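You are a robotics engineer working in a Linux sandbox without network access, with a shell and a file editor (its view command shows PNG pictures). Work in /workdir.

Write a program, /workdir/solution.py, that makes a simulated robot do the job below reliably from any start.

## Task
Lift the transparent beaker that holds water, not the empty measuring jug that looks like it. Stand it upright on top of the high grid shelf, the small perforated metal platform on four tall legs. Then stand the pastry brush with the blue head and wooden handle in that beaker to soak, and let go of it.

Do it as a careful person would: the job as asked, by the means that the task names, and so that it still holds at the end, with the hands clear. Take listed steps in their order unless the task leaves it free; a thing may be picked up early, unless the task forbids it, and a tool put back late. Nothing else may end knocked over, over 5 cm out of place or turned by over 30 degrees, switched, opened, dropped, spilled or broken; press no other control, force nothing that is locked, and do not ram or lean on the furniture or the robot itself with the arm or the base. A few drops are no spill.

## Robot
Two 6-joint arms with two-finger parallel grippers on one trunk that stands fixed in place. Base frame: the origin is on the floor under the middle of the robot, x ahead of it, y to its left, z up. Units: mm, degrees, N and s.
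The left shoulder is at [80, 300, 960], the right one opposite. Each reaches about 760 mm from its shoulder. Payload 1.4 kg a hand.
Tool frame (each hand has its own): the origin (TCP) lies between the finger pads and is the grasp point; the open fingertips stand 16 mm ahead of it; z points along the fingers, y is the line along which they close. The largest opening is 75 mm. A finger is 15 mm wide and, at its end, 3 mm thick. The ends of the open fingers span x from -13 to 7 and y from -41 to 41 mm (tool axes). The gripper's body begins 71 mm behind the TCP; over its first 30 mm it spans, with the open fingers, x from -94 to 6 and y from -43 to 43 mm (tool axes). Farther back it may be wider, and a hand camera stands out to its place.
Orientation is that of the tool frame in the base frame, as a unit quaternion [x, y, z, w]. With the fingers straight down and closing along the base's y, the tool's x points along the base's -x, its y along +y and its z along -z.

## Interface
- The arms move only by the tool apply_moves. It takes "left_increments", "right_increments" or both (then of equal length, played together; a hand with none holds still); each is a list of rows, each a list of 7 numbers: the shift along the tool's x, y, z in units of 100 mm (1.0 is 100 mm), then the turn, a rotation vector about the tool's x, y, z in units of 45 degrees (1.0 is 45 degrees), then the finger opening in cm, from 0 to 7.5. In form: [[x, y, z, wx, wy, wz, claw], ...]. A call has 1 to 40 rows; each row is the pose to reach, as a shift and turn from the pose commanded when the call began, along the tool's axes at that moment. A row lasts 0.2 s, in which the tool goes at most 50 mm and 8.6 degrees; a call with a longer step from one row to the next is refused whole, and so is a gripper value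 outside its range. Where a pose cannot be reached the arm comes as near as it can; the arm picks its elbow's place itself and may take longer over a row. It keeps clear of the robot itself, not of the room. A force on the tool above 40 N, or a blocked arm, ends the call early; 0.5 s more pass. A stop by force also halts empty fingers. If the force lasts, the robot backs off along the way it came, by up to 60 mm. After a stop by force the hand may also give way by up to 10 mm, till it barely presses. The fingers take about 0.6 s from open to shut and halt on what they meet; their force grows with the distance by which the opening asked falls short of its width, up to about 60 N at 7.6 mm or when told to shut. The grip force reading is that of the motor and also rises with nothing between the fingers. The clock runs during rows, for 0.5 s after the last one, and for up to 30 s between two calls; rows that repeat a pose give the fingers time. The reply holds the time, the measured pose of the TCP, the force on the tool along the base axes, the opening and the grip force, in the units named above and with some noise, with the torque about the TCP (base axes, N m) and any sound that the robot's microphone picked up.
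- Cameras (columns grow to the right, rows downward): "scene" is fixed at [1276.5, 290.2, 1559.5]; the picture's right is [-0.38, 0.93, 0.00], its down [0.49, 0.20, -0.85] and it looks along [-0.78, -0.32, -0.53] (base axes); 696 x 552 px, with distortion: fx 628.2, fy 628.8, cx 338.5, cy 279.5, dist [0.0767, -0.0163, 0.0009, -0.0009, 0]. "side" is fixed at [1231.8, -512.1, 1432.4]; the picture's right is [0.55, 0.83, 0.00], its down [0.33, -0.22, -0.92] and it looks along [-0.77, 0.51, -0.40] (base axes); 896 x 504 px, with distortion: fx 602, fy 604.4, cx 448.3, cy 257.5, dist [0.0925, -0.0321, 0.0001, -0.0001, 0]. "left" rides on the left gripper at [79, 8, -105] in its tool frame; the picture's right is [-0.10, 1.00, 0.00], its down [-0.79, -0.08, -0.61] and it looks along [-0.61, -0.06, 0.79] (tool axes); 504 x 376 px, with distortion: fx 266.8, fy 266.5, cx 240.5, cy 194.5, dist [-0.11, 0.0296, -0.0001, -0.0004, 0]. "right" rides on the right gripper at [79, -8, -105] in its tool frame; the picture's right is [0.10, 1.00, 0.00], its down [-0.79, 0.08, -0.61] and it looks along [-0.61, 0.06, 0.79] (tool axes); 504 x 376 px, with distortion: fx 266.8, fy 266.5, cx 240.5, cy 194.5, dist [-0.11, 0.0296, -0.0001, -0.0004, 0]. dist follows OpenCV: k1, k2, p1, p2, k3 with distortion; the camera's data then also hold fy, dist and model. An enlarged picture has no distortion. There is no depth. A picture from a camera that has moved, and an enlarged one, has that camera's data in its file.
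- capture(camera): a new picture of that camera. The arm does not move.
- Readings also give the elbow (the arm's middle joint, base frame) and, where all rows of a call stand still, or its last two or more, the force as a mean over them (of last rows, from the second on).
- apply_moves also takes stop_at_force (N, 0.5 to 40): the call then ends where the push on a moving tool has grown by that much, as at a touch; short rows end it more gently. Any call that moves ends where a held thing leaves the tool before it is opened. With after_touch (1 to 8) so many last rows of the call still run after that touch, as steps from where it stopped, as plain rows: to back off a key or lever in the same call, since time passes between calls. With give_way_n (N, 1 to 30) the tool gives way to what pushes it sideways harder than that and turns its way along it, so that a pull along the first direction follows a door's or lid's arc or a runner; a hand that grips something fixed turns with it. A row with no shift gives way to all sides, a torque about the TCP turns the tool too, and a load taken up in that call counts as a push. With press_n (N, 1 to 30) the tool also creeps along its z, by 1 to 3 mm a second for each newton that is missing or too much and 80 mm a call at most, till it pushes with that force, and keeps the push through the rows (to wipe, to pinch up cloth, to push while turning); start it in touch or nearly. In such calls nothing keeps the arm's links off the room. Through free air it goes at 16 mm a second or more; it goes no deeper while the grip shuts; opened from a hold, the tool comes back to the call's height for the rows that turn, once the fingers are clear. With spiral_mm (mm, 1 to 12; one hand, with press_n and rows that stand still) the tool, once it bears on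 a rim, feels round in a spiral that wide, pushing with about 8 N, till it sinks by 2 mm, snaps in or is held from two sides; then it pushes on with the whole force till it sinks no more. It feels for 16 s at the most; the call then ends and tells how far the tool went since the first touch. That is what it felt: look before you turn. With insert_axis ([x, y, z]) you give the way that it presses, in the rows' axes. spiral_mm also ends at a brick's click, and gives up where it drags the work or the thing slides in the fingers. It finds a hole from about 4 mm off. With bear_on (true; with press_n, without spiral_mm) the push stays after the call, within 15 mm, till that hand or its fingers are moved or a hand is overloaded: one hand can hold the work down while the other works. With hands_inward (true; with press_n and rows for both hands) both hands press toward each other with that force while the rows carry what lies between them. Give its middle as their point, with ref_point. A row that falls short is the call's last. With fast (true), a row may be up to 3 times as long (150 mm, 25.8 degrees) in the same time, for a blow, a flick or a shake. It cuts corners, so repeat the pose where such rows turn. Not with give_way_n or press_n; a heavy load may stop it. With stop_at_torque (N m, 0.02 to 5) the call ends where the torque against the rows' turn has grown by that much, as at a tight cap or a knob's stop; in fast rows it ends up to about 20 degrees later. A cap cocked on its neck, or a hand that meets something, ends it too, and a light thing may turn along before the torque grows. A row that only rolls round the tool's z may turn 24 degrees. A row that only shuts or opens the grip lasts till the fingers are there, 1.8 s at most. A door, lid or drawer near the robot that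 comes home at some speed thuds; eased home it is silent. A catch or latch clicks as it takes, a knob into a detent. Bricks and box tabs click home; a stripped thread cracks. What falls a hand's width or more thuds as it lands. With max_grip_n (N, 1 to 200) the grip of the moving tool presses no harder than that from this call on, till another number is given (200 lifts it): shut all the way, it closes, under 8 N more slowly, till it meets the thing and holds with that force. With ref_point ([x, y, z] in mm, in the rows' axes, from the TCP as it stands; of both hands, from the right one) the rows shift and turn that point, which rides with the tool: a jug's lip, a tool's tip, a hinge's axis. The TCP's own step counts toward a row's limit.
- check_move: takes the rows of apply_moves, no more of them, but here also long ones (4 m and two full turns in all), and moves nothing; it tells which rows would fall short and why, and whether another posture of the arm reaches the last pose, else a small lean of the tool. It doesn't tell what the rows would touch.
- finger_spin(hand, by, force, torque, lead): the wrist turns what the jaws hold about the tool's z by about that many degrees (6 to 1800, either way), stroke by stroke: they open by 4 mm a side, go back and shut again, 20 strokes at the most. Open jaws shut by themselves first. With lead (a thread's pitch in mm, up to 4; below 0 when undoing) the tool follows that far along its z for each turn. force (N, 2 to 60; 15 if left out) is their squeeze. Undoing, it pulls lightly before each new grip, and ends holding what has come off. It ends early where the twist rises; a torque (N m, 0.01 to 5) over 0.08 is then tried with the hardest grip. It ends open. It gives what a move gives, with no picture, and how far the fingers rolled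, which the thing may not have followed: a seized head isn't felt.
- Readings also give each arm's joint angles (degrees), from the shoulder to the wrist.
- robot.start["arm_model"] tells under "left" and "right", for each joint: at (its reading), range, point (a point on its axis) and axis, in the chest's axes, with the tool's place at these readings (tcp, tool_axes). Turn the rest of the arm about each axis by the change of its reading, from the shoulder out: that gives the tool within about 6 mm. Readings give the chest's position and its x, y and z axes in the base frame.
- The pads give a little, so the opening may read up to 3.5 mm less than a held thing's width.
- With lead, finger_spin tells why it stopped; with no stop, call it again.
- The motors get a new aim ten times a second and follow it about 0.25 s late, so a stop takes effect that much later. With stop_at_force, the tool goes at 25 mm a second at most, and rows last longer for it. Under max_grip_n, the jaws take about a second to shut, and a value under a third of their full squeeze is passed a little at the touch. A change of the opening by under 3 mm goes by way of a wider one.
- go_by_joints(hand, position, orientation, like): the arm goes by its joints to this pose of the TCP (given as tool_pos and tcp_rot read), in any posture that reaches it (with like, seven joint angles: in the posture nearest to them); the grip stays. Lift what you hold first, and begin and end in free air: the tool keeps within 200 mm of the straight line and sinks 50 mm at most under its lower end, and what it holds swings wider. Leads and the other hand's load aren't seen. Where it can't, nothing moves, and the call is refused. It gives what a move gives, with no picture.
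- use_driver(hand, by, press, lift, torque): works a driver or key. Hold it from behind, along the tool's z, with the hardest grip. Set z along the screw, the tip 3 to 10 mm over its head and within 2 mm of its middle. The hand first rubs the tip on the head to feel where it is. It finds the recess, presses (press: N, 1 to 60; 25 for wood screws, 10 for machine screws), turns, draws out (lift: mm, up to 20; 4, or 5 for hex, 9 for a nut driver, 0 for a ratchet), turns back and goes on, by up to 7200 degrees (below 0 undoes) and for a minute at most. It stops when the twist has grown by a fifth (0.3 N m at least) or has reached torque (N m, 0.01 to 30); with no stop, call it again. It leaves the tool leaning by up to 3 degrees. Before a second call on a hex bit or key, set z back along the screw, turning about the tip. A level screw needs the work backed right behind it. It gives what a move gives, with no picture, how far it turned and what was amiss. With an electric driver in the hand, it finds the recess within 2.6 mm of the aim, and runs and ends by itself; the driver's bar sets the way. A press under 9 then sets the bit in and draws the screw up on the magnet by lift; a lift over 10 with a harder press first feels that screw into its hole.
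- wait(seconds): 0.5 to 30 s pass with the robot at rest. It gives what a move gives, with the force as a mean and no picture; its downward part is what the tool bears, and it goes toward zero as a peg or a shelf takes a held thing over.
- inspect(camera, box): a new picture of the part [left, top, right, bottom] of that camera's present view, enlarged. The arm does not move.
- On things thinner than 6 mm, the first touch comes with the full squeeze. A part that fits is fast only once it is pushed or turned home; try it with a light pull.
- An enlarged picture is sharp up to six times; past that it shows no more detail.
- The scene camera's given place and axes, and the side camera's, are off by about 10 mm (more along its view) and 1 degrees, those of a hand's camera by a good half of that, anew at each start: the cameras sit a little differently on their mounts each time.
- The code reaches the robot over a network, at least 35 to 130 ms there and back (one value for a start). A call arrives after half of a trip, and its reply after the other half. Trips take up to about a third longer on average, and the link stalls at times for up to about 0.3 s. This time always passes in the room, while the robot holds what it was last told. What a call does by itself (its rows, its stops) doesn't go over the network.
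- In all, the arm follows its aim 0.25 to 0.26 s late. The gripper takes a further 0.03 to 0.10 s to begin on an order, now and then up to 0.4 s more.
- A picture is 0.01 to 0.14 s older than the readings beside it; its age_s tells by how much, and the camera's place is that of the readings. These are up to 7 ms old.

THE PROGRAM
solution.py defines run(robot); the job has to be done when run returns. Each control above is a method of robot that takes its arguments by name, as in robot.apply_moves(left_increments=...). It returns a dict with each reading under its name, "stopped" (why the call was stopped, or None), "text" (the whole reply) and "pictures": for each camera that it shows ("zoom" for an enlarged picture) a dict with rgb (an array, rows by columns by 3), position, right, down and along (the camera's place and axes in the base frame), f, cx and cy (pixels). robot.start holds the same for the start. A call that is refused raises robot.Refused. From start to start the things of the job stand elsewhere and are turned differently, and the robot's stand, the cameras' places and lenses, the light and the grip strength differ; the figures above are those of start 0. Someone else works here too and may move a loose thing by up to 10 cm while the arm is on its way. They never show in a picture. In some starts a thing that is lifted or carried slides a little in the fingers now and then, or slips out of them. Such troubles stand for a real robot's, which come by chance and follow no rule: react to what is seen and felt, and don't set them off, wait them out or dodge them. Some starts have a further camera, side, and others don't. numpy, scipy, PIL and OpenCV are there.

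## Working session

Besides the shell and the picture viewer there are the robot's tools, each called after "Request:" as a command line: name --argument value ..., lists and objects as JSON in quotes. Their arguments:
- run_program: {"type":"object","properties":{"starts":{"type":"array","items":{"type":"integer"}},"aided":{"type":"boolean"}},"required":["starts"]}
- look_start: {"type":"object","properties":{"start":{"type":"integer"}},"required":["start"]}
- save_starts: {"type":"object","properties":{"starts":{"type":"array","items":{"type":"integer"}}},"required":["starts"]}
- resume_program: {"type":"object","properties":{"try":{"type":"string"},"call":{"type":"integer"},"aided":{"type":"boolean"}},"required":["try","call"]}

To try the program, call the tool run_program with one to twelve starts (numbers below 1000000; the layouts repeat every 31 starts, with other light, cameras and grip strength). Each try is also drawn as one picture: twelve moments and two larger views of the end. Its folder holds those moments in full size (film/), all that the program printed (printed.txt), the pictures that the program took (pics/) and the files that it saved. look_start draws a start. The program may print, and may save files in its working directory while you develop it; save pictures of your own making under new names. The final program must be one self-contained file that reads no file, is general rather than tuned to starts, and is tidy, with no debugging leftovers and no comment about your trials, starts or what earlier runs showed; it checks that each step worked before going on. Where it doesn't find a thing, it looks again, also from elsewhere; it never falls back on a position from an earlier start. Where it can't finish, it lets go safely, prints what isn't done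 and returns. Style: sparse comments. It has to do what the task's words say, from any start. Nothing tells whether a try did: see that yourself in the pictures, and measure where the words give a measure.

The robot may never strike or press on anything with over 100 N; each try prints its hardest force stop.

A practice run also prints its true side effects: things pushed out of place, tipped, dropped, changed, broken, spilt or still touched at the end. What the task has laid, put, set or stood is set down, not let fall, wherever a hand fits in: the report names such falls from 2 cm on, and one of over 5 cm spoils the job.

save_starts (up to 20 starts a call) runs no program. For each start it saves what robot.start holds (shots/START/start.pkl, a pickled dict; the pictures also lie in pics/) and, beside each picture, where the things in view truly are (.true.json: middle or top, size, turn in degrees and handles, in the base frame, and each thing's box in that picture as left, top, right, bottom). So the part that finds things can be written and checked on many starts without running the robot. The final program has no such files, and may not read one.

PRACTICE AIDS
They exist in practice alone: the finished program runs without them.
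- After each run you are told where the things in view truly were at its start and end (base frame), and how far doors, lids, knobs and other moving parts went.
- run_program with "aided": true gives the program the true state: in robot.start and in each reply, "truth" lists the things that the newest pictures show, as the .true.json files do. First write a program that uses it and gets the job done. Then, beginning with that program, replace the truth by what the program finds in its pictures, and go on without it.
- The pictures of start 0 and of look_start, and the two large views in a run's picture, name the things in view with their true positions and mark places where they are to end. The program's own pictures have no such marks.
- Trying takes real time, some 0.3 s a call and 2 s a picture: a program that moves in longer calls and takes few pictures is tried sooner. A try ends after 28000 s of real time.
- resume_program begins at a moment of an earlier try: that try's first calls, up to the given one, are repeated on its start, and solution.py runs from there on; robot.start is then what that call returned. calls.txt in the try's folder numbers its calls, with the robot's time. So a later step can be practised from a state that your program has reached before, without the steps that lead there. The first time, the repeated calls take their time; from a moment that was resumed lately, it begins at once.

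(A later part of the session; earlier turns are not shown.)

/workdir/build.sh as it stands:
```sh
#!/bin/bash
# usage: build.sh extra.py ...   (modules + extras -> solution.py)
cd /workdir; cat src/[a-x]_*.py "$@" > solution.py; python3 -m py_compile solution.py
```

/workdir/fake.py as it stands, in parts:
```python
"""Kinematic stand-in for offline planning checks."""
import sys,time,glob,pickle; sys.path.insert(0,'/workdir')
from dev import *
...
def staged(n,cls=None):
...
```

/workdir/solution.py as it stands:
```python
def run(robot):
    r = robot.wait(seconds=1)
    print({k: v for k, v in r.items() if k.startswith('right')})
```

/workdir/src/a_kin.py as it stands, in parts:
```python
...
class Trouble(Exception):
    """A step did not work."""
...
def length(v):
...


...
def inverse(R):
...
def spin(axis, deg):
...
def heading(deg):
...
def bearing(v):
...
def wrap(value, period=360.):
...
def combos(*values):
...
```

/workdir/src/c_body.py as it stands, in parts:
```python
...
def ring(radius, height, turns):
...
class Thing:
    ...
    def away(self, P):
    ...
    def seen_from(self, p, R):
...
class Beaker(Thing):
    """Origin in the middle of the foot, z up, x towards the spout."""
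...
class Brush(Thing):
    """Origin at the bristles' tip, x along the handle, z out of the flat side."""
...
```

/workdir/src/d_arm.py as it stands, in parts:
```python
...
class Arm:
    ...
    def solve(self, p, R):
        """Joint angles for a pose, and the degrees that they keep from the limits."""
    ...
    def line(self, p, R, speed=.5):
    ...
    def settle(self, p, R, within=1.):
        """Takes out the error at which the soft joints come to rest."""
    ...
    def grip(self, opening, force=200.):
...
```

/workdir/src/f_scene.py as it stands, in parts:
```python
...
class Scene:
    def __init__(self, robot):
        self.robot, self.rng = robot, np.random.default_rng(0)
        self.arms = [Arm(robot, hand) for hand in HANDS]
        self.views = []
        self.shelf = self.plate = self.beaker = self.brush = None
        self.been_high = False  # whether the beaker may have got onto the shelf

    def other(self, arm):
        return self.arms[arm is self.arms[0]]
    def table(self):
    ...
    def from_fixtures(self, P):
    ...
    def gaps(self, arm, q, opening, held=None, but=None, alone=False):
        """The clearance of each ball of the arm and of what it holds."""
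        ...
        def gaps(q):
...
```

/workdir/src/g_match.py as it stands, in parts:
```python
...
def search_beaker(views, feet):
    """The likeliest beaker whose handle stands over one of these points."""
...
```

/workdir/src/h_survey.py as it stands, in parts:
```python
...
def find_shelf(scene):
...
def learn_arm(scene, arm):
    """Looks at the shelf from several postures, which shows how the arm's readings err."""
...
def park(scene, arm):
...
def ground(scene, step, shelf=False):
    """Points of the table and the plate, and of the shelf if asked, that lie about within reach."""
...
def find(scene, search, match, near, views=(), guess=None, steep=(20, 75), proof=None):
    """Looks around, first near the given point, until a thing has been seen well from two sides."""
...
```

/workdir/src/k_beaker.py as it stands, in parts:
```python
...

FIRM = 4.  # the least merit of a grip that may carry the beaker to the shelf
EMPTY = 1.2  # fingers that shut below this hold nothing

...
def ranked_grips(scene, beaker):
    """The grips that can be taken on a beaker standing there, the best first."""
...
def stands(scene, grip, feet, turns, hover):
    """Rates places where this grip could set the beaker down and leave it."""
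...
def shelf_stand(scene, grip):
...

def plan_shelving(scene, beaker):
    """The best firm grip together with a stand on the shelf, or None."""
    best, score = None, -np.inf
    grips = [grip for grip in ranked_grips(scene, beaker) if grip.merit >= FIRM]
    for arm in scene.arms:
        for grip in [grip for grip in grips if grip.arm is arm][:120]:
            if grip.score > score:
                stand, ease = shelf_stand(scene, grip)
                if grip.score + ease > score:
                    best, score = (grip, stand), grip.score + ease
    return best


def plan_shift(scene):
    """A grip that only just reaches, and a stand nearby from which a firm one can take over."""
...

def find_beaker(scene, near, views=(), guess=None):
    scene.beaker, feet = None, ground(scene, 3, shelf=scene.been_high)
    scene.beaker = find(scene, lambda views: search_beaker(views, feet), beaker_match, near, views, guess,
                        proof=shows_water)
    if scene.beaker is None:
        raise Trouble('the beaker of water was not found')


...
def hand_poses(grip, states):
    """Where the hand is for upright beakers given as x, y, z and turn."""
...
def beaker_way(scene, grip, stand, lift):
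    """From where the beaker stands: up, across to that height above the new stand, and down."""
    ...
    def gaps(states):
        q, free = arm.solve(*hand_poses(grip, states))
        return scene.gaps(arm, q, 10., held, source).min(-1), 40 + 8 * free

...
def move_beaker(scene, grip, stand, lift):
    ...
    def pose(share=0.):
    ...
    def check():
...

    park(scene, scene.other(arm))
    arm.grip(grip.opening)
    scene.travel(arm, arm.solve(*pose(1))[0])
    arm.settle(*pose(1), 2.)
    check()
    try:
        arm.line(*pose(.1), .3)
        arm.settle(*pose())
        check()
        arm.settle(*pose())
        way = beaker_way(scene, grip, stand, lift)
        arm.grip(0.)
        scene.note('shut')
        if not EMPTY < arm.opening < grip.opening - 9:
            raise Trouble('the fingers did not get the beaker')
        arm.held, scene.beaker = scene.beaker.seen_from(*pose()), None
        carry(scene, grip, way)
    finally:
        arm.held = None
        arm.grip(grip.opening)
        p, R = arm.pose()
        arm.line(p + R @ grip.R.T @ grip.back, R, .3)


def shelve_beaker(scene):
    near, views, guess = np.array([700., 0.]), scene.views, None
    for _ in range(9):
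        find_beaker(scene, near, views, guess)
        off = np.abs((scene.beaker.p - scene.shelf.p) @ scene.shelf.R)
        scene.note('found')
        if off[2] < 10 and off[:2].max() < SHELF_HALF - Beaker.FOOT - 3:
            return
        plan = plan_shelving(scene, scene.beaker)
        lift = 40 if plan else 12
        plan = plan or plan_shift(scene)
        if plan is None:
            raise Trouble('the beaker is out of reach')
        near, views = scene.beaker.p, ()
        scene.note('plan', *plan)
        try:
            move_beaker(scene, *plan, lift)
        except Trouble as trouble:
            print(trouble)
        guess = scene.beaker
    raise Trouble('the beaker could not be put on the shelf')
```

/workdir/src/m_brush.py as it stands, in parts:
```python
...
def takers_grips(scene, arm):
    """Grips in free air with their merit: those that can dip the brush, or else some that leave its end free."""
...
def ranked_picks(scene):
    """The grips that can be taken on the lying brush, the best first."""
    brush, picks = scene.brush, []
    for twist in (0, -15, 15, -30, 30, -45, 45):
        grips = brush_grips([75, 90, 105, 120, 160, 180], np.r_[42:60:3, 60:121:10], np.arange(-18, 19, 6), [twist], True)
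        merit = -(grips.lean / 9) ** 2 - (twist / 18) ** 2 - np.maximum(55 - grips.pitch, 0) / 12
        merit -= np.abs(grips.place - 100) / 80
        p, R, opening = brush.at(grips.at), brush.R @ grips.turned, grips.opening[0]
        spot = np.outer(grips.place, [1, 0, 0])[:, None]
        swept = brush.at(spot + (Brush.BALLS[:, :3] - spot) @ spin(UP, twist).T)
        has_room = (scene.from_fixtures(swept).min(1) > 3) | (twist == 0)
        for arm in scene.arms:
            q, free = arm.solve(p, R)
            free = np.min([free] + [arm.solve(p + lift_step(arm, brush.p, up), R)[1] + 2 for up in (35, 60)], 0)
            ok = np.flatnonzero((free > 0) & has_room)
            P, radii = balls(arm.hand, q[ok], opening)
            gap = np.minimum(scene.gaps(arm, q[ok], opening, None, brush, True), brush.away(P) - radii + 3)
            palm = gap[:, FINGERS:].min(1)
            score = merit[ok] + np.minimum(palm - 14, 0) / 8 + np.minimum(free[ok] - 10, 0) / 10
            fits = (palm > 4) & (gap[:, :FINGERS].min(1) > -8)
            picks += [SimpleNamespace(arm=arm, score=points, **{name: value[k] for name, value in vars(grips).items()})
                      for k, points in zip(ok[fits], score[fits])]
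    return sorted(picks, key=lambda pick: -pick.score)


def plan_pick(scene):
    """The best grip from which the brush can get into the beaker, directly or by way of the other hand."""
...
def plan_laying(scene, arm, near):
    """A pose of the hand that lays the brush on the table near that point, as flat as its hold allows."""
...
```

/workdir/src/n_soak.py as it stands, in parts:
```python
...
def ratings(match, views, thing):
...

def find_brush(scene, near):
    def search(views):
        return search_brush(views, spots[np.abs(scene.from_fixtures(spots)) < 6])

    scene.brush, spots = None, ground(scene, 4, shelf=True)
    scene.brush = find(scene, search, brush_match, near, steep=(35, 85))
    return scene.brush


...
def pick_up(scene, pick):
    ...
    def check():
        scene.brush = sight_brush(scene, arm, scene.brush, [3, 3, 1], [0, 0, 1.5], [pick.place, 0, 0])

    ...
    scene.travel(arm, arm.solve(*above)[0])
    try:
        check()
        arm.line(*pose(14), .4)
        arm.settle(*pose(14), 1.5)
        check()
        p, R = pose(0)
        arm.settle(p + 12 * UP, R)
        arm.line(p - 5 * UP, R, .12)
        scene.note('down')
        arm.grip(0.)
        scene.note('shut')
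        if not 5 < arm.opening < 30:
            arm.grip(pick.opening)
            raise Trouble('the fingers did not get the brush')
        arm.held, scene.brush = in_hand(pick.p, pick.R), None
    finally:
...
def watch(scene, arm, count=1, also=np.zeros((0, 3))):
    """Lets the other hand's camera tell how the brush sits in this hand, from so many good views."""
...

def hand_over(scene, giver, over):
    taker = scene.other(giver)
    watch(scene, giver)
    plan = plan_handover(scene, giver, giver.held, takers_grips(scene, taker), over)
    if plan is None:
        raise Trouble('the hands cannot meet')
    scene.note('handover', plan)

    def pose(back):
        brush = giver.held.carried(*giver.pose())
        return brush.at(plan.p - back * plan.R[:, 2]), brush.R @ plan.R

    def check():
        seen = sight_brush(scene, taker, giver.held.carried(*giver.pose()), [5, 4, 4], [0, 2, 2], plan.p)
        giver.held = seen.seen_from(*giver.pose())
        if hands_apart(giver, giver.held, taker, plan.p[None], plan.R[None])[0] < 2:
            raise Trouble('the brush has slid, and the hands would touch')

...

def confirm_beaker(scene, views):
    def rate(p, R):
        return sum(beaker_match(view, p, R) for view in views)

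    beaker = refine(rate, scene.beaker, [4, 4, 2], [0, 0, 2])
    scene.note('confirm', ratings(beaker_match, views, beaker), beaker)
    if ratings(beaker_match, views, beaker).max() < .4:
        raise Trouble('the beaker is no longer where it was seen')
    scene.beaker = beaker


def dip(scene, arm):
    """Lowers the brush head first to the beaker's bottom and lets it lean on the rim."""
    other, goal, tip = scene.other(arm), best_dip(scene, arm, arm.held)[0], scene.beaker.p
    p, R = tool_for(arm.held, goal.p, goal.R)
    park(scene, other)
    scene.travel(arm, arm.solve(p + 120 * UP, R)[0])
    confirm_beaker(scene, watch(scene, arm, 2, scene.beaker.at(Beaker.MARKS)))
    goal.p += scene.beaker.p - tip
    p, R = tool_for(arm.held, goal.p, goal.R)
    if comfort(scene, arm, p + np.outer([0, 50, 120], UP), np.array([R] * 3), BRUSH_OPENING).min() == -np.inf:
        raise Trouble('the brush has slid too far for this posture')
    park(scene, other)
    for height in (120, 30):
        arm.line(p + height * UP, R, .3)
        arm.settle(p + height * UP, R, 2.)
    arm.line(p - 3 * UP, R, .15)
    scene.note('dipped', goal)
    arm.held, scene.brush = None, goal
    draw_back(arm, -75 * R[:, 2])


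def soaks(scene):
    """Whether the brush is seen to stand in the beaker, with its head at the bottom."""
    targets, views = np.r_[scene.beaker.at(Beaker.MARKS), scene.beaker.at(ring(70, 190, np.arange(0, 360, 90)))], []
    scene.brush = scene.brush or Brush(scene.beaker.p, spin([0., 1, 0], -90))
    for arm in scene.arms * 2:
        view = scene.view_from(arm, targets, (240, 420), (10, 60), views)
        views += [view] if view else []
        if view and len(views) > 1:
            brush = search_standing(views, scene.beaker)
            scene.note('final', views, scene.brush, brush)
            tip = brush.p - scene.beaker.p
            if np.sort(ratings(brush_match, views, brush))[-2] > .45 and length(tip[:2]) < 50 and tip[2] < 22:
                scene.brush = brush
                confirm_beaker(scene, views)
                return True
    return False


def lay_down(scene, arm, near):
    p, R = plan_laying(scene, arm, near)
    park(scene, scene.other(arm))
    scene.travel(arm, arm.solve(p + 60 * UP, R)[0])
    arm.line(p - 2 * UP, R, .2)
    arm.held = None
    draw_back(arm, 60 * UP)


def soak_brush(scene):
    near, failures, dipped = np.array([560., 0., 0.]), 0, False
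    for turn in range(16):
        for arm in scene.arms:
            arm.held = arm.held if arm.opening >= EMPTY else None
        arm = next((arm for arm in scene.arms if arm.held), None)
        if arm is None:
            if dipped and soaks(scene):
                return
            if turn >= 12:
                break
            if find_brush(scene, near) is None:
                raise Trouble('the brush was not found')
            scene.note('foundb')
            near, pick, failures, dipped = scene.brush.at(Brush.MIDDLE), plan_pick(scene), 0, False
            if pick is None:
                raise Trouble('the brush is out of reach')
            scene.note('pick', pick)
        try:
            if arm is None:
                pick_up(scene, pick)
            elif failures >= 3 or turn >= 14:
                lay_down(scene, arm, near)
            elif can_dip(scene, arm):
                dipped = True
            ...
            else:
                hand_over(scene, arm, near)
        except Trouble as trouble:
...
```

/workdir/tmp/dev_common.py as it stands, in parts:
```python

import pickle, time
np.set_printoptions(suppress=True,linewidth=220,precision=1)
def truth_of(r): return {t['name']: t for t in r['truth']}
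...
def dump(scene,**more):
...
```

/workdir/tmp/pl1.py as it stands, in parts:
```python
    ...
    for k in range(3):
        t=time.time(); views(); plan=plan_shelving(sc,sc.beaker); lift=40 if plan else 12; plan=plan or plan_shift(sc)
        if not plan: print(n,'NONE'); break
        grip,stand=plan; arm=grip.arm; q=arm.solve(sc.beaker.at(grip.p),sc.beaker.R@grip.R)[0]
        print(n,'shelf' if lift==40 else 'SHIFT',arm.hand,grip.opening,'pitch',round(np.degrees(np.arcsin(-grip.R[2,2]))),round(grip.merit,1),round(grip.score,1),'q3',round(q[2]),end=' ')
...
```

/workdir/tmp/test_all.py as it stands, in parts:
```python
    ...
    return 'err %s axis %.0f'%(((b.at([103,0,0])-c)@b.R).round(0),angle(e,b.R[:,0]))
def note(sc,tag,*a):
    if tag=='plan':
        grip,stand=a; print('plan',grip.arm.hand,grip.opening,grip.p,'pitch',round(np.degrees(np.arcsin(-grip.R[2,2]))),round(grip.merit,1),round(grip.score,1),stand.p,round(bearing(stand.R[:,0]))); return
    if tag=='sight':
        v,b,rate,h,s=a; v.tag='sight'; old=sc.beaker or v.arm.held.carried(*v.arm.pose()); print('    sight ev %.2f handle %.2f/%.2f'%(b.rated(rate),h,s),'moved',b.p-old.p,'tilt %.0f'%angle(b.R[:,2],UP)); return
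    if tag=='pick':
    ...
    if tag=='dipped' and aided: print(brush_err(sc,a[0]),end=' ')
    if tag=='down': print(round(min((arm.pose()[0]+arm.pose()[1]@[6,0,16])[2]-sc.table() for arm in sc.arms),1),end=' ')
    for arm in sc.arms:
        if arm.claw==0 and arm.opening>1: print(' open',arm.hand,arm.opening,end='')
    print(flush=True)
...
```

```bash
cd /workdir && python - <<'E'
def sub(f,a,b):
    s=open(f).read(); assert s.count(a)==1,(f,a,s.count(a)); open(f,'w').write(s.replace(a,b))
f='src/k_beaker.py'
sub(f,'40 + 8 * free','16 + 8 * free')
sub(f,'''FIRM = 4.  # the least merit of a grip that may carry the beaker to the shelf
''','''FIRM, SURE = 4., 5.4  # merits of grips: the least that may carry the beaker to the shelf, and one that needs no better
''')
sub(f,'''def plan_shelving(scene, beaker):
    """The best firm grip together with a stand on the shelf, or None."""
    best, score = None, -np.inf
    grips = [grip for grip in ranked_grips(scene, beaker) if grip.merit >= FIRM]
''','''def plan_shelving(scene, beaker, least=SURE):
    """The best grip of at least that merit together with a stand on the shelf, or None."""
    best, score = None, -np.inf
    grips = [grip for grip in ranked_grips(scene, beaker) if grip.merit >= least]
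''')
sub(f,'''        check()
        arm.settle(*pose())
        way = beaker_way(scene, grip, stand, lift)
        arm.grip(0.)
        scene.note('shut')
        if not EMPTY < arm.opening < grip.opening - 9:
            raise Trouble('the fingers did not get the beaker')
        arm.held, scene.beaker = scene.beaker.seen_from(*pose()), None
''','''        check()
        # The deeper the pads sit on the round wall, the farther it wedges them apart.
        for least in (5.5, 5., 4.5) if grip.merit >= FIRM else (4., 3.5, 2.):
            arm.grip(grip.opening)
            arm.settle(*pose())
            arm.grip(0.)
            scene.note('shut')
            if arm.opening > least:
                break
            scene.beaker.p -= 2.5 * UP
        if not least < arm.opening < grip.opening - 9:
            raise Trouble('the fingers did not get the beaker')
        way = beaker_way(scene, grip, stand, lift)
        arm.held, scene.beaker = scene.beaker.seen_from(*pose()), None
''')
sub(f,'''    for _ in range(9):
        find_beaker''','''    for turn in range(10):
        find_beaker''')
sub(f,'''        plan = plan_shelving(scene, scene.beaker)
        lift = 40 if plan else 12
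        plan = plan or plan_shift(scene)
        if plan is None:
            raise Trouble('the beaker is out of reach')
''','''        plan = plan_shelving(scene, scene.beaker, SURE if turn < 4 else FIRM)
        shift = None if plan else plan_shift(scene)
        plan = plan or shift or plan_shelving(scene, scene.beaker, FIRM)
        if plan is None:
            raise Trouble('the beaker is out of reach')
''')
sub(f,'move_beaker(scene, *plan, lift)','move_beaker(scene, *plan, 12 if shift else 40)')

f='src/m_brush.py'
sub(f,'''        merit = -(grips.lean / 9) ** 2 - (twist / 18) ** 2 - np.maximum(55 - grips.pitch, 0) / 12
''','''        merit = -(grips.lean / 6.5) ** 2 - (twist / 26) ** 2 - np.maximum(55 - grips.pitch, 0) / 12
''')
sub(f,'''            palm = gap[:, FINGERS:].min(1)
            score = merit[ok] + np.minimum(palm - 14, 0) / 8 + np.minimum(free[ok] - 10, 0) / 10
''','''            gap[:, TOOL_BALLS:] -= 16
            palm = gap[:, FINGERS:].min(1)
            score = merit[ok] + np.minimum(palm - 14, 0) / 8 + np.minimum(free[ok] - 12, 0) / 7
''')
f='src/n_soak.py'
sub(f,'arm.line(p - 5 * UP, R, .12)','arm.line(p - 10 * UP, R, .12)')
sub(f,'[3, 3, 1], [0, 0, 1.5], [pick.place, 0, 0]','[1.5, 3, 1], [0, 0, 1.5], [pick.place, 0, 0]')
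sub(f,'[5, 4, 4], [0, 2, 2], plan.p','[1.5, 4, 4], [0, 2, 2], plan.p')
E
sed -i 's/^import sys,time,glob,pickle;/import sys,time,glob,pickle,copy;/' fake.py; cat tmp/pl3.py
```

```text
import sys; sys.path.insert(0,'.')
from fake import *
import fake
def stage(n):
    sc=staged(n); plan=plan_shelving(sc,sc.beaker)
    sc.beaker=plan[1] if plan else Beaker(sc.shelf.p,spin(UP,60)); return sc
def cups(sc,pick):
    q=pick.arm.solve(sc.brush.at(pick.at),sc.brush.R@pick.turned)[0]; P,r=balls(pick.arm.hand,q,pick.opening)
    return min((from_post(P,sc.shelf.p+[x,y,0],42,895)-r).min() for x,y in ((195,362),(126,548),(180,548)))
def describe(sc):
    t=time.time(); pick=plan_pick(sc)
    if pick is None: print('NONE'); return
    held=in_hand(pick.p,pick.R); z=pick.R[:,2]
    print(pick.arm.hand,'at',pick.place,'phi %.0f lean %.0f twist %.0f score %.1f cup %.0f'%(angle(z,[1,0,0]),pick.lean,pick.twist,pick.score,cups(sc,pick)),end=' ')
    if pick.place>NEAR_END and best_dip(sc,pick.arm,held)[1]>-np.inf: print('DIRECT %.1f'%best_dip(sc,pick.arm,held)[1],end=' ')
    else:
        o=sc.other(pick.arm); h=plan_handover(sc,pick.arm,held,takers_grips(sc,o),sc.brush.at(Brush.MIDDLE))
        d,e=best_dip(sc,o,in_hand(h.p,h.R))
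        print('hand %.1f'%h.score,h.brush.at([100,0,0]),'take',round(h.p[0]),'phi %.0f'%angle(h.R[:,2],[1,0,0]),'dip %.1f'%e,end=' ')
    print('t %.1f'%(time.time()-t))
if __name__=='__main__':
  for n in map(int,sys.argv[1:]) if sys.argv[1:] else range(31):
    sc=stage(n); print(n,sc.brush.at([103,0,0])[:2],round(bearing(sc.brush.R[:,0])),end=' '); describe(sc)
```

```bash
cd /workdir && python - <<'E'
def sub(f,a,b):
    s=open(f).read(); assert s.count(a)==1,(f,a,s.count(a)); open(f,'w').write(s.replace(a,b))
f='src/k_beaker.py'
sub(f,'''    scene.beaker, feet = None, ground(scene, 3, shelf=scene.been_high)
    scene.beaker = find(scene, lambda views: search_beaker(views, feet), beaker_match, near, views, guess,
                        proof=shows_water)
    if scene.beaker is None:
        raise Trouble('the beaker of water was not found')
''','''    last, scene.beaker, feet = scene.beaker, None, ground(scene, 3, shelf=scene.been_high)
    found = find(scene, lambda views: search_beaker(views, feet), beaker_match, near, views, guess, proof=shows_water)
    scene.beaker = found or last
    if found is None:
        raise Trouble('the beaker of water was not found')


def on_shelf(scene):
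    off = np.abs((scene.beaker.p - scene.shelf.p) @ scene.shelf.R)
    return off[2] < 10 and off[:2].max() < SHELF_HALF - Beaker.FOOT - 3
''')
sub(f,'''        off = np.abs((scene.beaker.p - scene.shelf.p) @ scene.shelf.R)
        scene.note('found')
        if off[2] < 10 and off[:2].max() < SHELF_HALF - Beaker.FOOT - 3:
''','''        scene.note('found')
        if on_shelf(scene):
''')
sub(f,'''def shelve_beaker(scene):
    near, views, guess = np.array([700., 0.]), scene.views, None
''','''def shelve_beaker(scene, views=()):
    near = np.array([700., 0.])
''')
sub(f,'find_beaker(scene, near, views, guess)\n','find_beaker(scene, near, views)\n')
sub(f,'''        guess = scene.beaker
''','')
sub(f,'def find_beaker(scene, near, views=(), guess=None):','def find_beaker(scene, near, views=()):')
sub(f,'near, views, guess, proof','near, views, last, proof')
f='src/n_soak.py'
sub(f,'''def confirm_beaker(scene, views):
    def rate''','''def confirm_beaker(scene, views):
    """Whether the beaker still stands about where it was seen; if not, it is looked for again."""
    def rate''')
sub(f,'''    if ratings(beaker_match, views, beaker).max() < .4:
        raise Trouble('the beaker is no longer where it was seen')
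    scene.beaker = beaker
''','''    if ratings(beaker_match, views, beaker).max() < .4:
        find_beaker(scene, beaker.p)
        return False
    scene.beaker = beaker
    return True
''')
sub(f,'''    confirm_beaker(scene, watch(scene, arm, 2, scene.beaker.at(Beaker.MARKS)))
''','''    if not confirm_beaker(scene, watch(scene, arm, 2, scene.beaker.at(Beaker.MARKS))):
        raise Trouble('the beaker was no longer where it had been seen')
''')
sub(f,'''                scene.brush = brush
                confirm_beaker(scene, views)
                return True
''','''                scene.brush = brush
                return confirm_beaker(scene, views) or on_shelf(scene)
''')
sub(f,'''        if arm is None:
            if dipped and soaks(scene):
                return
''','''        if arm is None:
            if not on_shelf(scene):
                shelve_beaker(scene)
            if dipped and soaks(scene):
                return
''')
sub(f,'elif failures >= 3 or turn >= 14:','elif failures >= 3 or turn >= 14 or not on_shelf(scene):')
open('src/x_run.py','w').write('''

# ---------------------------------------------------------------- the job

def retire(scene):
    """Lays the brush down if it is still held, and takes the hands away."""
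    for arm in scene.arms:
        try:
            if arm.held and arm.opening >= EMPTY:
                lay_down(scene, arm, scene.brush_spot)
            park(scene, arm)
        except Trouble as trouble:
            print(trouble)


def run(robot):
    scene, undone = Scene(robot), ['standing the beaker on the shelf', 'standing the brush in the beaker']
    try:
        find_shelf(scene)
        for arm in scene.arms[::-1]:
            learn_arm(scene, arm)
            park(scene, arm)
        scene.note('surveyed')
        shelve_beaker(scene, scene.views)
        undone.pop(0)
        soak_brush(scene)
        print('Done: the brush soaks in the beaker on the shelf.')
    except Trouble as trouble:
        print(f'Not done: {" and ".join(undone)}, because {trouble}.')
    finally:
        retire(scene)
''')
sub('src/f_scene.py','''        self.been_high = False  # whether the beaker may have got onto the shelf
''','''        self.been_high = False  # whether the beaker may have got onto the shelf
        self.brush_spot = np.array([560., 0., 0.])  # where the brush last lay; at first, where the search begins
''')
s=open(f).read()
s=s.replace("near, failures, dipped = np.array([560., 0., 0.]), 0, False","failures, dipped = 0, False")
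s=s.replace("""def find_brush(scene, near):""","def find_brush(scene):")
s=s.replace("""    scene.brush = find(scene, search, brush_match, near, steep=(35, 85))
    return scene.brush
""","""    scene.brush = find(scene, search, brush_match, scene.brush_spot, steep=(35, 85))
    if scene.brush is None:
        raise Trouble('the brush was not found')
    scene.brush_spot = scene.brush.at(Brush.MIDDLE)
""")
s=s.replace("""            if find_brush(scene, near) is None:
                raise Trouble('the brush was not found')
""","""            find_brush(scene)
""")
s=s.replace("near, pick, failures, dipped = scene.brush.at(Brush.MIDDLE), plan_pick(scene), 0, False","pick, failures, dipped = plan_pick(scene), 0, False")
s=s.replace("lay_down(scene, arm, near)","lay_down(scene, arm)").replace("plan_laying(scene, arm, near)","plan_laying(scene, arm, scene.brush_spot)")
s=s.replace("hand_over(scene, arm, near)","hand_over(scene, arm)").replace("def hand_over(scene, giver, over):","def hand_over(scene, giver):").replace("takers_grips(scene, taker), over)","takers_grips(scene, taker), scene.brush_spot)")
open(f,'w').write(s)
sub('src/x_run.py','lay_down(scene, arm, scene.brush_spot)','lay_down(scene, arm)')
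open('tmp/test_all.py','w').write('''_init=Scene.__init__
def init(sc,robot):
    global SC
    _init(sc,robot); SC=sc; sc.T=truth_of(robot.start) if 'truth' in robot.start else {}; sc.T0=dict(sc.T); sc.off=np.zeros(3)
Scene.__init__=init
_run=run
def run(robot):
    try: _run(robot)
    finally: dump(SC,T=SC.T0,off=SC.off)
''')
sub('tmp/dev_common.py',"def note(sc,tag,*a):\n","""def note(sc,tag,*a):
    if tag=='surveyed':
        if sc.T: sc.off=sc.shelf.p-sc.T['high grid shelf']['top']
        print('off',sc.off,len(sc.views)); return
""")
sub('tmp/dev_common.py',"""    if tag=='down': print(round(min((arm.pose()[0]+arm.pose()[1]@[6,0,16])[2]-sc.table() for arm in sc.arms),1),end=' ')""",
"""    if tag=='down':
        arm=min(sc.arms,key=lambda arm:arm.pose()[0][2]); p,R=arm.pose()
        print(np.sort((p+np.array([[x,s*arm.opening/2,16] for x in(6,-11) for s in(-1,1)])@R.T)[:,2]-sc.table()),'q',arm.read.round(),'trim',arm.trim,end=' ')""")
E
grep -n "near\b" src/n_soak.py; sed -n '/^def shelve_beaker/,$p' src/k_beaker.py; (timeout 500 python tmp/pl3.py > tmp/pl3.txt 2>&1 &) ; timeout 500 python tmp/pl1.py 2>&1 | sed 's/view [rl] [0-9]*\/[0-9]* //g'; cat tmp/pl3.txt
```

```text
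def shelve_beaker(scene, views=()):
    near = np.array([700., 0.])
    for turn in range(10):
        find_beaker(scene, near, views)
        scene.note('found')
        if on_shelf(scene):
            return
        plan = plan_shelving(scene, scene.beaker, SURE if turn < 4 else FIRM)
        shift = None if plan else plan_shift(scene)
        plan = plan or shift or plan_shelving(scene, scene.beaker, FIRM)
        if plan is None:
            raise Trouble('the beaker is out of reach')
        near, views = scene.beaker.p, ()
        scene.note('plan', *plan)
        try:
            move_beaker(scene, *plan, 12 if shift else 40)
        except Trouble as trouble:
            print(trouble)
    raise Trouble('the beaker could not be put on the shelf')
0 shelf right 34.0 pitch 25 9.6 9.6 q3 49 ok 1.3
1 shelf right 24.0 pitch 30 7.0 7.0 q3 41 ok 1.8
2 SHIFT right 24.0 pitch 15 1.8 1.1 q3 31 ok 0.9
2 shelf right 24.0 pitch 25 6.5 6.5 q3 47 ok 1.4
3 shelf left 34.0 pitch 20 8.5 8.2 q3 41 ok 1.4
4 shelf right 34.0 pitch 25 9.6 9.6 q3 52 ok 1.7
5 shelf right 34.0 pitch 20 8.4 7.4 q3 86 ok 1.3
6 shelf right 34.0 pitch 25 8.7 8.7 q3 38 ok 1.8
7 shelf left 34.0 pitch 25 9.6 9.6 q3 84 ok 1.4
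8 shelf right 24.0 pitch 25 6.4 5.7 q3 29 ok 1.5
9 SHIFT left 24.0 pitch 17 4.2 4.2 q3 37 ok 1.3
9 shelf right 24.0 pitch 30 7.0 7.0 q3 40 ok 2.1
10 shelf right 34.0 pitch 25 9.6 9.6 q3 62 ok 1.8
11 shelf right 34.0 pitch 25 9.5 9.5 q3 46 ok 1.6
12 shelf right 34.0 pitch 25 9.6 9.6 q3 57 ok 1.5
13 shelf right 34.0 pitch 25 9.6 9.6 q3 73 ok 1.7
14 shelf right 34.0 pitch 25 9.6 9.6 q3 66 ok 1.7
15 shelf right 34.0 pitch 25 9.3 9.3 q3 48 ok 1.6
16 shelf right 24.0 pitch 30 6.8 5.8 q3 47 ok 2.2
17 shelf right 34.0 pitch 25 9.6 9.6 q3 73 ok 1.7
18 SHIFT right 24.0 pitch 12 0.5 -0.9 q3 31 ok 0.9
18 shelf right 24.0 pitch 22 5.8 4.9 q3 28 !! no free way for the beaker
19 shelf right 34.0 pitch 25 9.6 9.6 q3 88 ok 1.8
20 shelf right 24.0 pitch 30 7.0 7.0 q3 44 ok 2.0
21 shelf right 24.0 pitch 25 6.5 5.6 q3 38 ok 1.6
22 shelf right 34.0 pitch 25 9.6 9.6 q3 52 ok 1.5
23 shelf right 24.0 pitch 22 5.8 4.9 q3 28 ok 1.4
24 shelf right 34.0 pitch 25 9.6 9.6 q3 69 ok 1.8
25 shelf right 24.0 pitch 30 7.0 7.0 q3 37 ok 2.2
26 shelf right 24.0 pitch 25 6.5 6.4 q3 36 ok 1.5
27 shelf right 34.0 pitch 25 9.1 8.9 q3 85 ok 1.3
28 shelf right 34.0 pitch 20 9.9 8.4 q3 31 ok 1.6
29 shelf right 24.0 pitch 30 7.0 7.0 q3 39 ok 1.7
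30 shelf right 24.0 pitch 22 5.8 5.8 q3 37 ok 1.4
0 [568. -30.] 82 left at 105.0 phi 132 lean -6 twist 15 score -1.8 cup 194 hand -0.3 [ 563.1   -9.9 1018. ] take 165 phi 95 dip -0.0 t 1.5
1 [518.  99.] 101 left at 105.0 phi 123 lean 0 twist 0 score -0.1 cup 156 hand -0.2 [ 527.9   84.8 1025.5] take 165 phi 95 dip -0.0 t 1.4
2 [620. 103.] 76 left at 90.0 phi 129 lean -6 twist 30 score -2.8 cup 128 hand -0.3 [ 588.9  106.9 1069.6] take 165 phi 95 dip -0.0 t 0.8
3 [553. 108.] 99 left at 160.0 phi 100 lean -6 twist -15 score -2.0 cup 142 DIRECT -0.0 t 0.9
4 [576. 167.] -77 left at 90.0 phi 57 lean 0 twist 0 score -0.1 cup 149 hand -0.5 [ 548.7  161.3 1044.9] take 165 phi 95 dip -0.0 t 1.2
5 [547. 101.] -97 left at 105.0 phi 57 lean 0 twist 15 score -0.4 cup 123 hand -0.4 [ 547.2  141.7 1027.7] take 165 phi 95 dip -0.0 t 1.6
6 [590.  22.] 104 left at 120.0 phi 126 lean 0 twist 15 score -0.7 cup 181 hand -0.7 [547.8  50.7 990.1] take 165 phi 95 dip -0.0 t 1.5
7 [554.  94.] 84 left at 160.0 phi 100 lean -6 twist 0 score -2.3 cup 133 DIRECT -0.0 t 0.9
8 [592.  96.] 94 left at 105.0 phi 126 lean 0 twist 15 score -0.6 cup 157 hand -0.4 [ 551.2  105.3 1007.4] take 165 phi 95 dip -0.0 t 0.9
9 [601. 216.] -41 left at 105.0 phi 57 lean 0 twist 0 score -0.1 cup 99 hand -0.5 [ 556.7  247.5 1024.1] take 165 phi 95 dip -0.0 t 1.4
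10 [523. -32.] -77 left at 105.0 phi 57 lean 0 twist 0 score -0.1 cup 195 hand -0.5 [ 543.4  -20.7 1026.4] take 165 phi 95 dip -0.0 t 1.9
11 [591. 183.] 9 left at 105.0 phi 57 lean 0 twist 0 score -0.1 cup 115 hand -0.5 [ 552.3  157.5 1044.9] take 165 phi 95 dip -0.1 t 1.5
12 [617. 230.] -105 left at 160.0 phi 110 lean 6 twist -15 score -3.1 cup 107 DIRECT -0.3 t 0.9
13 [579. 176.] 101 left at 160.0 phi 100 lean 0 twist 0 score -2.4 cup 76 DIRECT -0.3 t 0.9
14 [588. -45.] -93 left at 90.0 phi 45 lean 6 twist 15 score -2.1 cup 179 hand -0.6 [ 564.6  -61.1 1026.4] take 165 phi 95 dip -0.0 t 1.9
15 [527.  50.] -82 left at 105.0 phi 57 lean 0 twist 0 score -0.1 cup 178 hand -0.6 [ 509.3   31.4 1026.4] take 165 phi 95 dip -0.1 t 2.0
16 [520.  28.] 90 left at 105.0 phi 123 lean 0 twist 0 score -0.1 cup 160 hand -0.4 [ 521.2   52.9 1018. ] take 165 phi 95 dip -0.0 t 1.8
17 [523. 141.] -86 left at 160.0 phi 70 lean 0 twist 15 score -1.2 cup 171 DIRECT -1.2 t 1.0
18 [598.  31.] -84 left at 75.0 phi 51 lean 0 twist 15 score -1.0 cup 161 hand -0.5 [ 623.4   66.3 1044.9] take 165 phi 95 dip -0.0 t 1.4
19 [565.  90.] 166 left at 105.0 phi 123 lean 0 twist 0 score -0.1 cup 140 hand -0.3 [ 583.7   77.8 1079. ] take 165 phi 95 dip -0.0 t 1.3
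20 [585. 101.] -147 left at 105.0 phi 126 lean 0 twist 0 score -0.1 cup 122 hand -0.3 [ 591.   141.7 1026.3] take 164 phi 80 dip -0.1 t 1.3
21 [516.  57.] -92 left at 105.0 phi 57 lean 0 twist 0 score -0.1 cup 146 hand -0.5 [ 522.    71.  1041.7] take 164 phi 80 dip -0.1 t 1.9
22 [580.  77.] -102 left at 105.0 phi 54 lean 6 twist 15 score -1.3 cup 163 hand -0.4 [ 597.7  103.1 1044.9] take 165 phi 95 dip -0.0 t 1.6
23 [628.  95.] 6 left at 90.0 phi 54 lean 0 twist 0 score -0.2 cup 152 hand -0.4 [ 608.2   88.7 1044.9] take 165 phi 95 dip -0.0 t 1.1
24 [595.  32.] -89 left at 75.0 phi 45 lean 6 twist 0 score -2.5 cup 111 hand -0.7 [ 649.9   90.7 1060.7] take 168 phi 125 dip -0.0 t 1.8
25 [519.  39.] 95 left at 105.0 phi 123 lean 0 twist 0 score -0.1 cup 187 hand -0.6 [ 516.1   49.  1109.8] take 167 phi 110 dip -0.0 t 1.9
26 [535.  12.] 108 left at 105.0 phi 123 lean 0 twist 0 score -0.1 cup 189 hand -0.6 [ 527.2  -50.  1063.6] take 168 phi 125 dip -0.0 t 1.9
27 [526. -14.] -107 left at 105.0 phi 51 lean 0 twist 15 score -0.7 cup 173 hand -0.5 [ 540.   -14.9 1026.4] take 165 phi 95 dip -0.0 t 1.9
28 [567. 183.] 77 left at 180.0 phi 70 lean -6 twist -15 score -2.3 cup 123 DIRECT -1.1 t 0.9
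29 [582. 187.] -104 left at 105.0 phi 60 lean 6 twist 15 score -1.2 cup 56 hand -1.3 [ 563.6  214.5 1024.1] take 165 phi 95 dip -0.1 t 1.6
30 [520.  46.] -82 left at 105.0 phi 57 lean 0 twist 0 score -0.1 cup 186 hand -0.5 [ 508.5   32.4 1026.4] take 165 phi 95 dip -0.1 t 2.1Traceback (most recent call last):
  File "<stdin>", line 135, in <module>
  File "<stdin>", line 2, in sub
AssertionError: ('tmp/dev_common.py', 'def note(sc,tag,*a):\n', 0)
```

```bash
cd /workdir && python - <<'E'
s=open('runs/020_start2/solution.py').read()
i=s.index('import pickle, time'); j=s.rindex('def run(robot)')
open('tmp/dev_common.py','w').write('\n'+s[i:j])
def sub(f,a,b):
    s=open(f).read(); assert s.count(a)==1,(f,a,s.count(a)); open(f,'w').write(s.replace(a,b))
sub('tmp/dev_common.py',"def note(sc,tag,*a):\n","""def note(sc,tag,*a):
    if tag=='surveyed':
        if sc.T: sc.off=sc.shelf.p-sc.T['high grid shelf']['top']
        print('off',sc.off,len(sc.views)); return
""")
sub('tmp/dev_common.py',"""    if tag=='down': print(round(min((arm.pose()[0]+arm.pose()[1]@[6,0,16])[2]-sc.table() for arm in sc.arms),1),end=' ')""",
"""    if tag=='down':
        arm=min(sc.arms,key=lambda arm:arm.pose()[0][2]); p,R=arm.pose()
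        print(np.sort((p+np.array([[x,s*arm.opening/2,16] for x in(6,-11) for s in(-1,1)])@R.T)[:,2]-sc.table()),'q',arm.read.round(),'trim',arm.trim,end=' ')""")
E
cat > tmp/q2.py <<'E'
import sys; sys.path.insert(0,'.')
from fake import *
sc=staged(18); sc.brush=None
grip,stand=plan_shift(sc); print(stand.p,bearing(stand.R[:,0])); sc.beaker=stand
grip,stand=plan_shelving(sc,sc.beaker); arm=grip.arm
print(grip.p,stand.p,bearing(stand.R[:,0]))
source=sc.beaker; held = source.seen_from(source.at(grip.p), source.R @ grip.R)
start = np.r_[source.p, bearing(source.R[:, 0])]; end = np.r_[stand.p, start[3] + wrap(bearing(stand.R[:, 0]) - start[3])]
raised = start + np.r_[30 * (UP + .3 * heading(bearing(BASE[arm.hand] - source.p))), 0]
for s in (start,raised,raised+[0,0,80,0],raised+[-20,-20,80,0],raised+[-40,-20,160,0],end+[0,0,40,0],end):
    q,free=arm.solve(*hand_poses(grip,s)); g=sc.gaps(arm,q,10.,held,source); print(s,q,free,g.min(),g.argmin(),ARM_BALLS)
for i in range(5):
    try: print(beaker_way(sc,grip,stand,40))
    except Trouble as t: print(t)
E
python tmp/q2.py
```

```text
[719.4   0.5 873. ] 91.0
[ 38.   38.2 104.2] [ 631. -202. 1041.] 59.99999999999999
[719.4   0.5 873.   91. ] [ 24.4  66.   27.7  20.5  22.1 -16.3] 1.300202509174241 0.0 53 53
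[711.2  -3.2 903.   91. ] [ 24.4  63.7  25.3  25.3  22.1 -16.3] -1.3269363270101664 23.75179879969717 42 53
[711.2  -3.2 983.   91. ] [ 24.4  57.5  21.9  34.9  22.1 -16.3] -4.748175330283768 12.10929017888408 42 53
[691.2 -23.2 983.   91. ] [ 23.3  56.1  21.9  36.5  23.1 -16.8] -4.745124700741204 1.4391380974495647 42 53
[ 671.2  -23.2 1063.    91. ] [ 24.2  48.   21.9  44.4  22.3 -16.4] -4.7263082557304905 16.38380879398402 79 53
[ 631. -202. 1081.   60.] [15.  30.7 42.1 39.7  2.3 -7.6] 14.869814558406809 40.0 53 53
[ 631. -202. 1041.   60.] [15.  24.8 61.1 26.5  2.3 -7.6] 34.15444717082312 0.0 53 53
[[ 719.4    0.5  873.    91. ]
 [ 711.2   -3.2  903.    91. ]
 [ 591.2  -29.2  963.    59.3]
 [ 586.3  -38.8  979.3   56.3]
 [ 565.9  -83.  1066.    54. ]
 [ 631.  -202.  1081.    60. ]
 [ 631.  -202.  1041.    60. ]]
[[ 719.4    0.5  873.    91. ]
 [ 711.2   -3.2  903.    91. ]
 [ 612.   -13.5 1017.    62. ]
 [ 597.7  -72.6 1051.4   59.7]
 [ 631.  -202.  1081.    60. ]
 [ 631.  -202.  1041.    60. ]]
[[ 719.4    0.5  873.    91. ]
 [ 711.2   -3.2  903.    91. ]
 [ 592.5  -20.  1053.9   68.7]
 [ 631.  -202.  1081.    60. ]
 [ 631.  -202.  1041.    60. ]]
[[ 719.4    0.5  873.    91. ]
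 [ 711.2   -3.2  903.    91. ]
 [ 628.5  -20.2 1009.8   72.8]
 [ 607.   -26.5 1040.9   78.5]
 [ 631.  -202.  1081.    60. ]
 [ 631.  -202.  1041.    60. ]]
[[ 719.4    0.5  873.    91. ]
 [ 711.2   -3.2  903.    91. ]
 [ 559.4  -11.3 1045.1   74.4]
 [ 631.  -202.  1081.    60. ]
 [ 631.  -202.  1041.    60. ]]
```

```bash
cd /workdir && python - <<'E'
def sub(f,a,b):
    s=open(f).read(); assert s.count(a)==1,(f,a,s.count(a)); open(f,'w').write(s.replace(a,b))
f='src/k_beaker.py'
sub(f,'''FIRM, SURE = 4., 5.4  # merits of grips: the least that may carry the beaker to the shelf, and one that needs no better
''','''FIRM = 4.  # the least merit of a grip that may carry the beaker to the shelf
SURE = 5.3  # below this score of the best grip, the beaker is first brought nearer
''')
sub(f,'''    """The best grip of at least that merit together with a stand on the shelf, or None."""''','''    """The best firm grip of at least that score together with a stand on the shelf, or None."""''')
sub(f,'if grip.merit >= least]','if grip.merit >= FIRM and grip.score >= least]')
sub(f,'SURE if turn < 4 else FIRM','SURE if turn < 4 else 0')
sub(f,'plan_shelving(scene, scene.beaker, FIRM)','plan_shelving(scene, scene.beaker, 0)')
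E
timeout 500 python tmp/pl1.py 2 8 9 18 23 30 21 2>&1 | sed 's/view [rl] [0-9]*\/[0-9]* //g'; ./build.sh tmp/dev_common.py tmp/test_all.py
```

```text
2 SHIFT right 24.0 pitch 15 1.8 1.1 q3 31 ok 0.9
2 shelf right 24.0 pitch 25 6.5 6.5 q3 47 ok 1.5
8 shelf right 24.0 pitch 25 6.4 5.7 q3 29 ok 1.6
9 SHIFT left 24.0 pitch 17 4.2 4.2 q3 37 ok 1.3
9 shelf right 24.0 pitch 30 7.0 7.0 q3 40 ok 2.1
18 SHIFT right 24.0 pitch 12 0.5 -0.9 q3 31 ok 5.0
18 SHIFT left 24.0 pitch 22 5.8 5.0 q3 29 ok 2.4
18 SHIFT left 24.0 pitch 22 5.8 5.8 q3 37 ok 2.1
23 SHIFT right 24.0 pitch 22 5.8 4.9 q3 28 ok 0.9
23 shelf right 24.0 pitch 25 6.5 6.5 q3 54 ok 1.2
30 shelf right 24.0 pitch 22 5.8 5.8 q3 37 ok 1.3
21 shelf right 24.0 pitch 25 6.5 5.6 q3 38 ok 1.5
```

```bash
cd /workdir && python - <<'E'
def sub(f,a,b):
    s=open(f).read(); assert s.count(a)==1,(f,a,s.count(a)); open(f,'w').write(s.replace(a,b))
f='src/k_beaker.py'
s=open(f).read()
i=s.index('def plan_shelving'); j=s.index('def find_beaker')
s=s[:i]+'''def plan_shelving(scene, beaker):
    """The best firm grip together with a stand on the shelf."""
    best = SimpleNamespace(grip=None, score=-np.inf)
    grips = [grip for grip in ranked_grips(scene, beaker) if grip.merit >= FIRM]
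    for arm in scene.arms:
        for grip in [grip for grip in grips if grip.arm is arm][:120]:
            if grip.score > best.score:
                stand, ease = shelf_stand(scene, grip)
                if grip.score + ease > best.score:
                    best = SimpleNamespace(grip=grip, stand=stand, lift=40, score=grip.score + ease)
    return best


def plan_move(scene):
    """The beaker's next move: to the shelf, or first a little way to where it can be gripped better."""
    beaker = scene.beaker
    best = plan_shelving(scene, beaker)
    x, y, turns = combos(np.arange(-90, 1, 10), np.arange(-60, 61, 15), np.arange(-45, 46, 15))
    feet, turns = beaker.p + np.c_[x, y, 0 * x], turns + bearing(beaker.R[:, 0])
    P = feet[:, None] + (Beaker.BALLS[:, :3] + 30 * UP) @ inverse(spin(UP, turns))
    ok = (scene.from_fixtures(P) - Beaker.BALLS[:, 3]).min(1) > 25
    ok &= scene.from_fixtures(feet[:, None] + ring(36, -2, np.arange(0, 360, 45))).max(1) < 0
    feet, turns = feet[ok], turns[ok]
    nearest = min(BASE.values(), key=lambda base: length(base - scene.shelf.p))
    far = np.minimum(length(feet - nearest), length(feet - .8 * Beaker.HANDLE * heading(turns) - nearest))
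    for grip in ranked_grips(scene, beaker)[:6]:
        rating = 10 * stands(scene, grip, feet, turns, 15) - far - length(feet - beaker.p) / 4
        for k in np.argsort(-rating)[:60:4]:
            if rating[k] > -np.inf and best.score < SURE:
                stand = Beaker(feet[k], spin(UP, turns[k]))
                score = max(plan_shelving(scene, stand).score, 0) - .7
                if score > best.score:
                    best = SimpleNamespace(grip=grip, stand=stand, lift=12, score=score)
    return best


'''+s[j:]
i=s.index('        plan = plan_shelving(scene, scene.beaker, SURE'); j=s.index('        except Trouble as trouble:\n            print(trouble)\n    raise Trouble(\'the beaker could')
s=s[:i]+'''        plan = plan_move(scene)
        if plan.grip is None:
            raise Trouble('the beaker is out of reach')
        near, views = scene.beaker.p, ()
        scene.note('plan', plan.grip, plan.stand)
        try:
            move_beaker(scene, plan.grip, plan.stand, plan.lift)
'''+s[j:]
s=s.replace('for turn in range(10):\n        find_beaker','for _ in range(10):\n        find_beaker')
s=s.replace("SURE = 5.3  # below this score of the best grip, the beaker is first brought nearer","SURE = 5.3  # a plan with this score needs no better")
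open(f,'w').write(s)
sub('tmp/pl1.py',"plan=plan_shelving(sc,sc.beaker); lift=40 if plan else 12; plan=plan or plan_shift(sc)","plan=plan_move(sc); lift=plan.lift; print('[%.1f]'%plan.score,end=' ')")
sub('tmp/pl1.py',"grip,stand=plan;","grip,stand=plan.grip,plan.stand;")
sub('tmp/pl3.py',"sc.beaker=plan[1] if plan else","sc.beaker=plan.stand if plan.grip else")
E
timeout 500 python tmp/pl1.py 2 8 9 18 23 30 21 16 26 28 5 2>&1 | sed 's/view [rl] [0-9]*\/[0-9]* //g'; ./build.sh tmp/dev_common.py tmp/test_all.py
```

```text
[5.8] 2 SHIFT right 24.0 pitch 15 1.8 1.1 q3 31 ok 0.9
[6.5] 2 shelf right 24.0 pitch 25 6.5 6.5 q3 47 ok 1.6
[5.6] 8 shelf right 24.0 pitch 25 6.4 5.7 q3 29 ok 1.7
[6.1] 9 SHIFT left 24.0 pitch 17 4.2 4.2 q3 37 ok 1.5
[6.8] 9 shelf right 24.0 pitch 30 7.0 6.9 q3 36 ok 2.5
[4.6] 18 SHIFT right 24.0 pitch 10 0.3 -1.2 q3 27 ok 16.0
[5.3] 18 shelf right 24.0 pitch 22 5.7 5.3 q3 33 ok 2.4
[5.8] 23 SHIFT right 24.0 pitch 22 5.8 4.9 q3 28 ok 1.0
[6.5] 23 shelf right 24.0 pitch 25 6.5 6.5 q3 51 ok 1.5
[5.8] 30 shelf right 24.0 pitch 22 5.8 5.8 q3 37 ok 1.7
[5.6] 21 shelf right 24.0 pitch 25 6.5 5.6 q3 38 ok 1.9
[5.8] 16 shelf right 24.0 pitch 30 6.8 5.8 q3 47 ok 2.4
[6.4] 26 shelf right 24.0 pitch 25 6.5 6.4 q3 36 ok 1.9
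[8.4] 28 shelf right 34.0 pitch 20 9.9 8.4 q3 31 ok 1.8
[7.4] 5 shelf right 34.0 pitch 20 8.4 7.4 q3 86 ok 1.7
```

```bash
cd /workdir && python - <<'E'
def sub(f,a,b):
    s=open(f).read(); assert s.count(a)==1,(f,a,s.count(a)); open(f,'w').write(s.replace(a,b))
f='src/k_beaker.py'
sub(f,'def plan_move(scene):','def plan_move(scene, tried):')
sub(f,'.score, 0) - .7\n','.score, 0) + min(grip.score, 0) / 2 - .7 - .3 * tried\n')
sub(f,'for _ in range(10):\n        find_beaker','for tried in range(10):\n        find_beaker')
sub(f,'plan = plan_move(scene)','plan = plan_move(scene, tried)')
sub('tmp/pl1.py',"plan_move(sc)","plan_move(sc,k)")
E
timeout 500 python tmp/pl1.py 2 18 2>&1 | sed 's/view [rl] [0-9]*\/[0-9]* //g'; ./build.sh tmp/dev_common.py tmp/test_all.py
```

```text
[5.8] 2 SHIFT right 24.0 pitch 15 1.8 1.1 q3 31 ok 0.9
[6.5] 2 shelf right 24.0 pitch 25 6.5 6.5 q3 47 ok 1.8
[4.1] 18 SHIFT right 24.0 pitch 12 0.5 -0.9 q3 31 ok 15.4
[5.3] 18 shelf right 24.0 pitch 22 5.5 5.3 q3 34 !! no free way for the beaker
```

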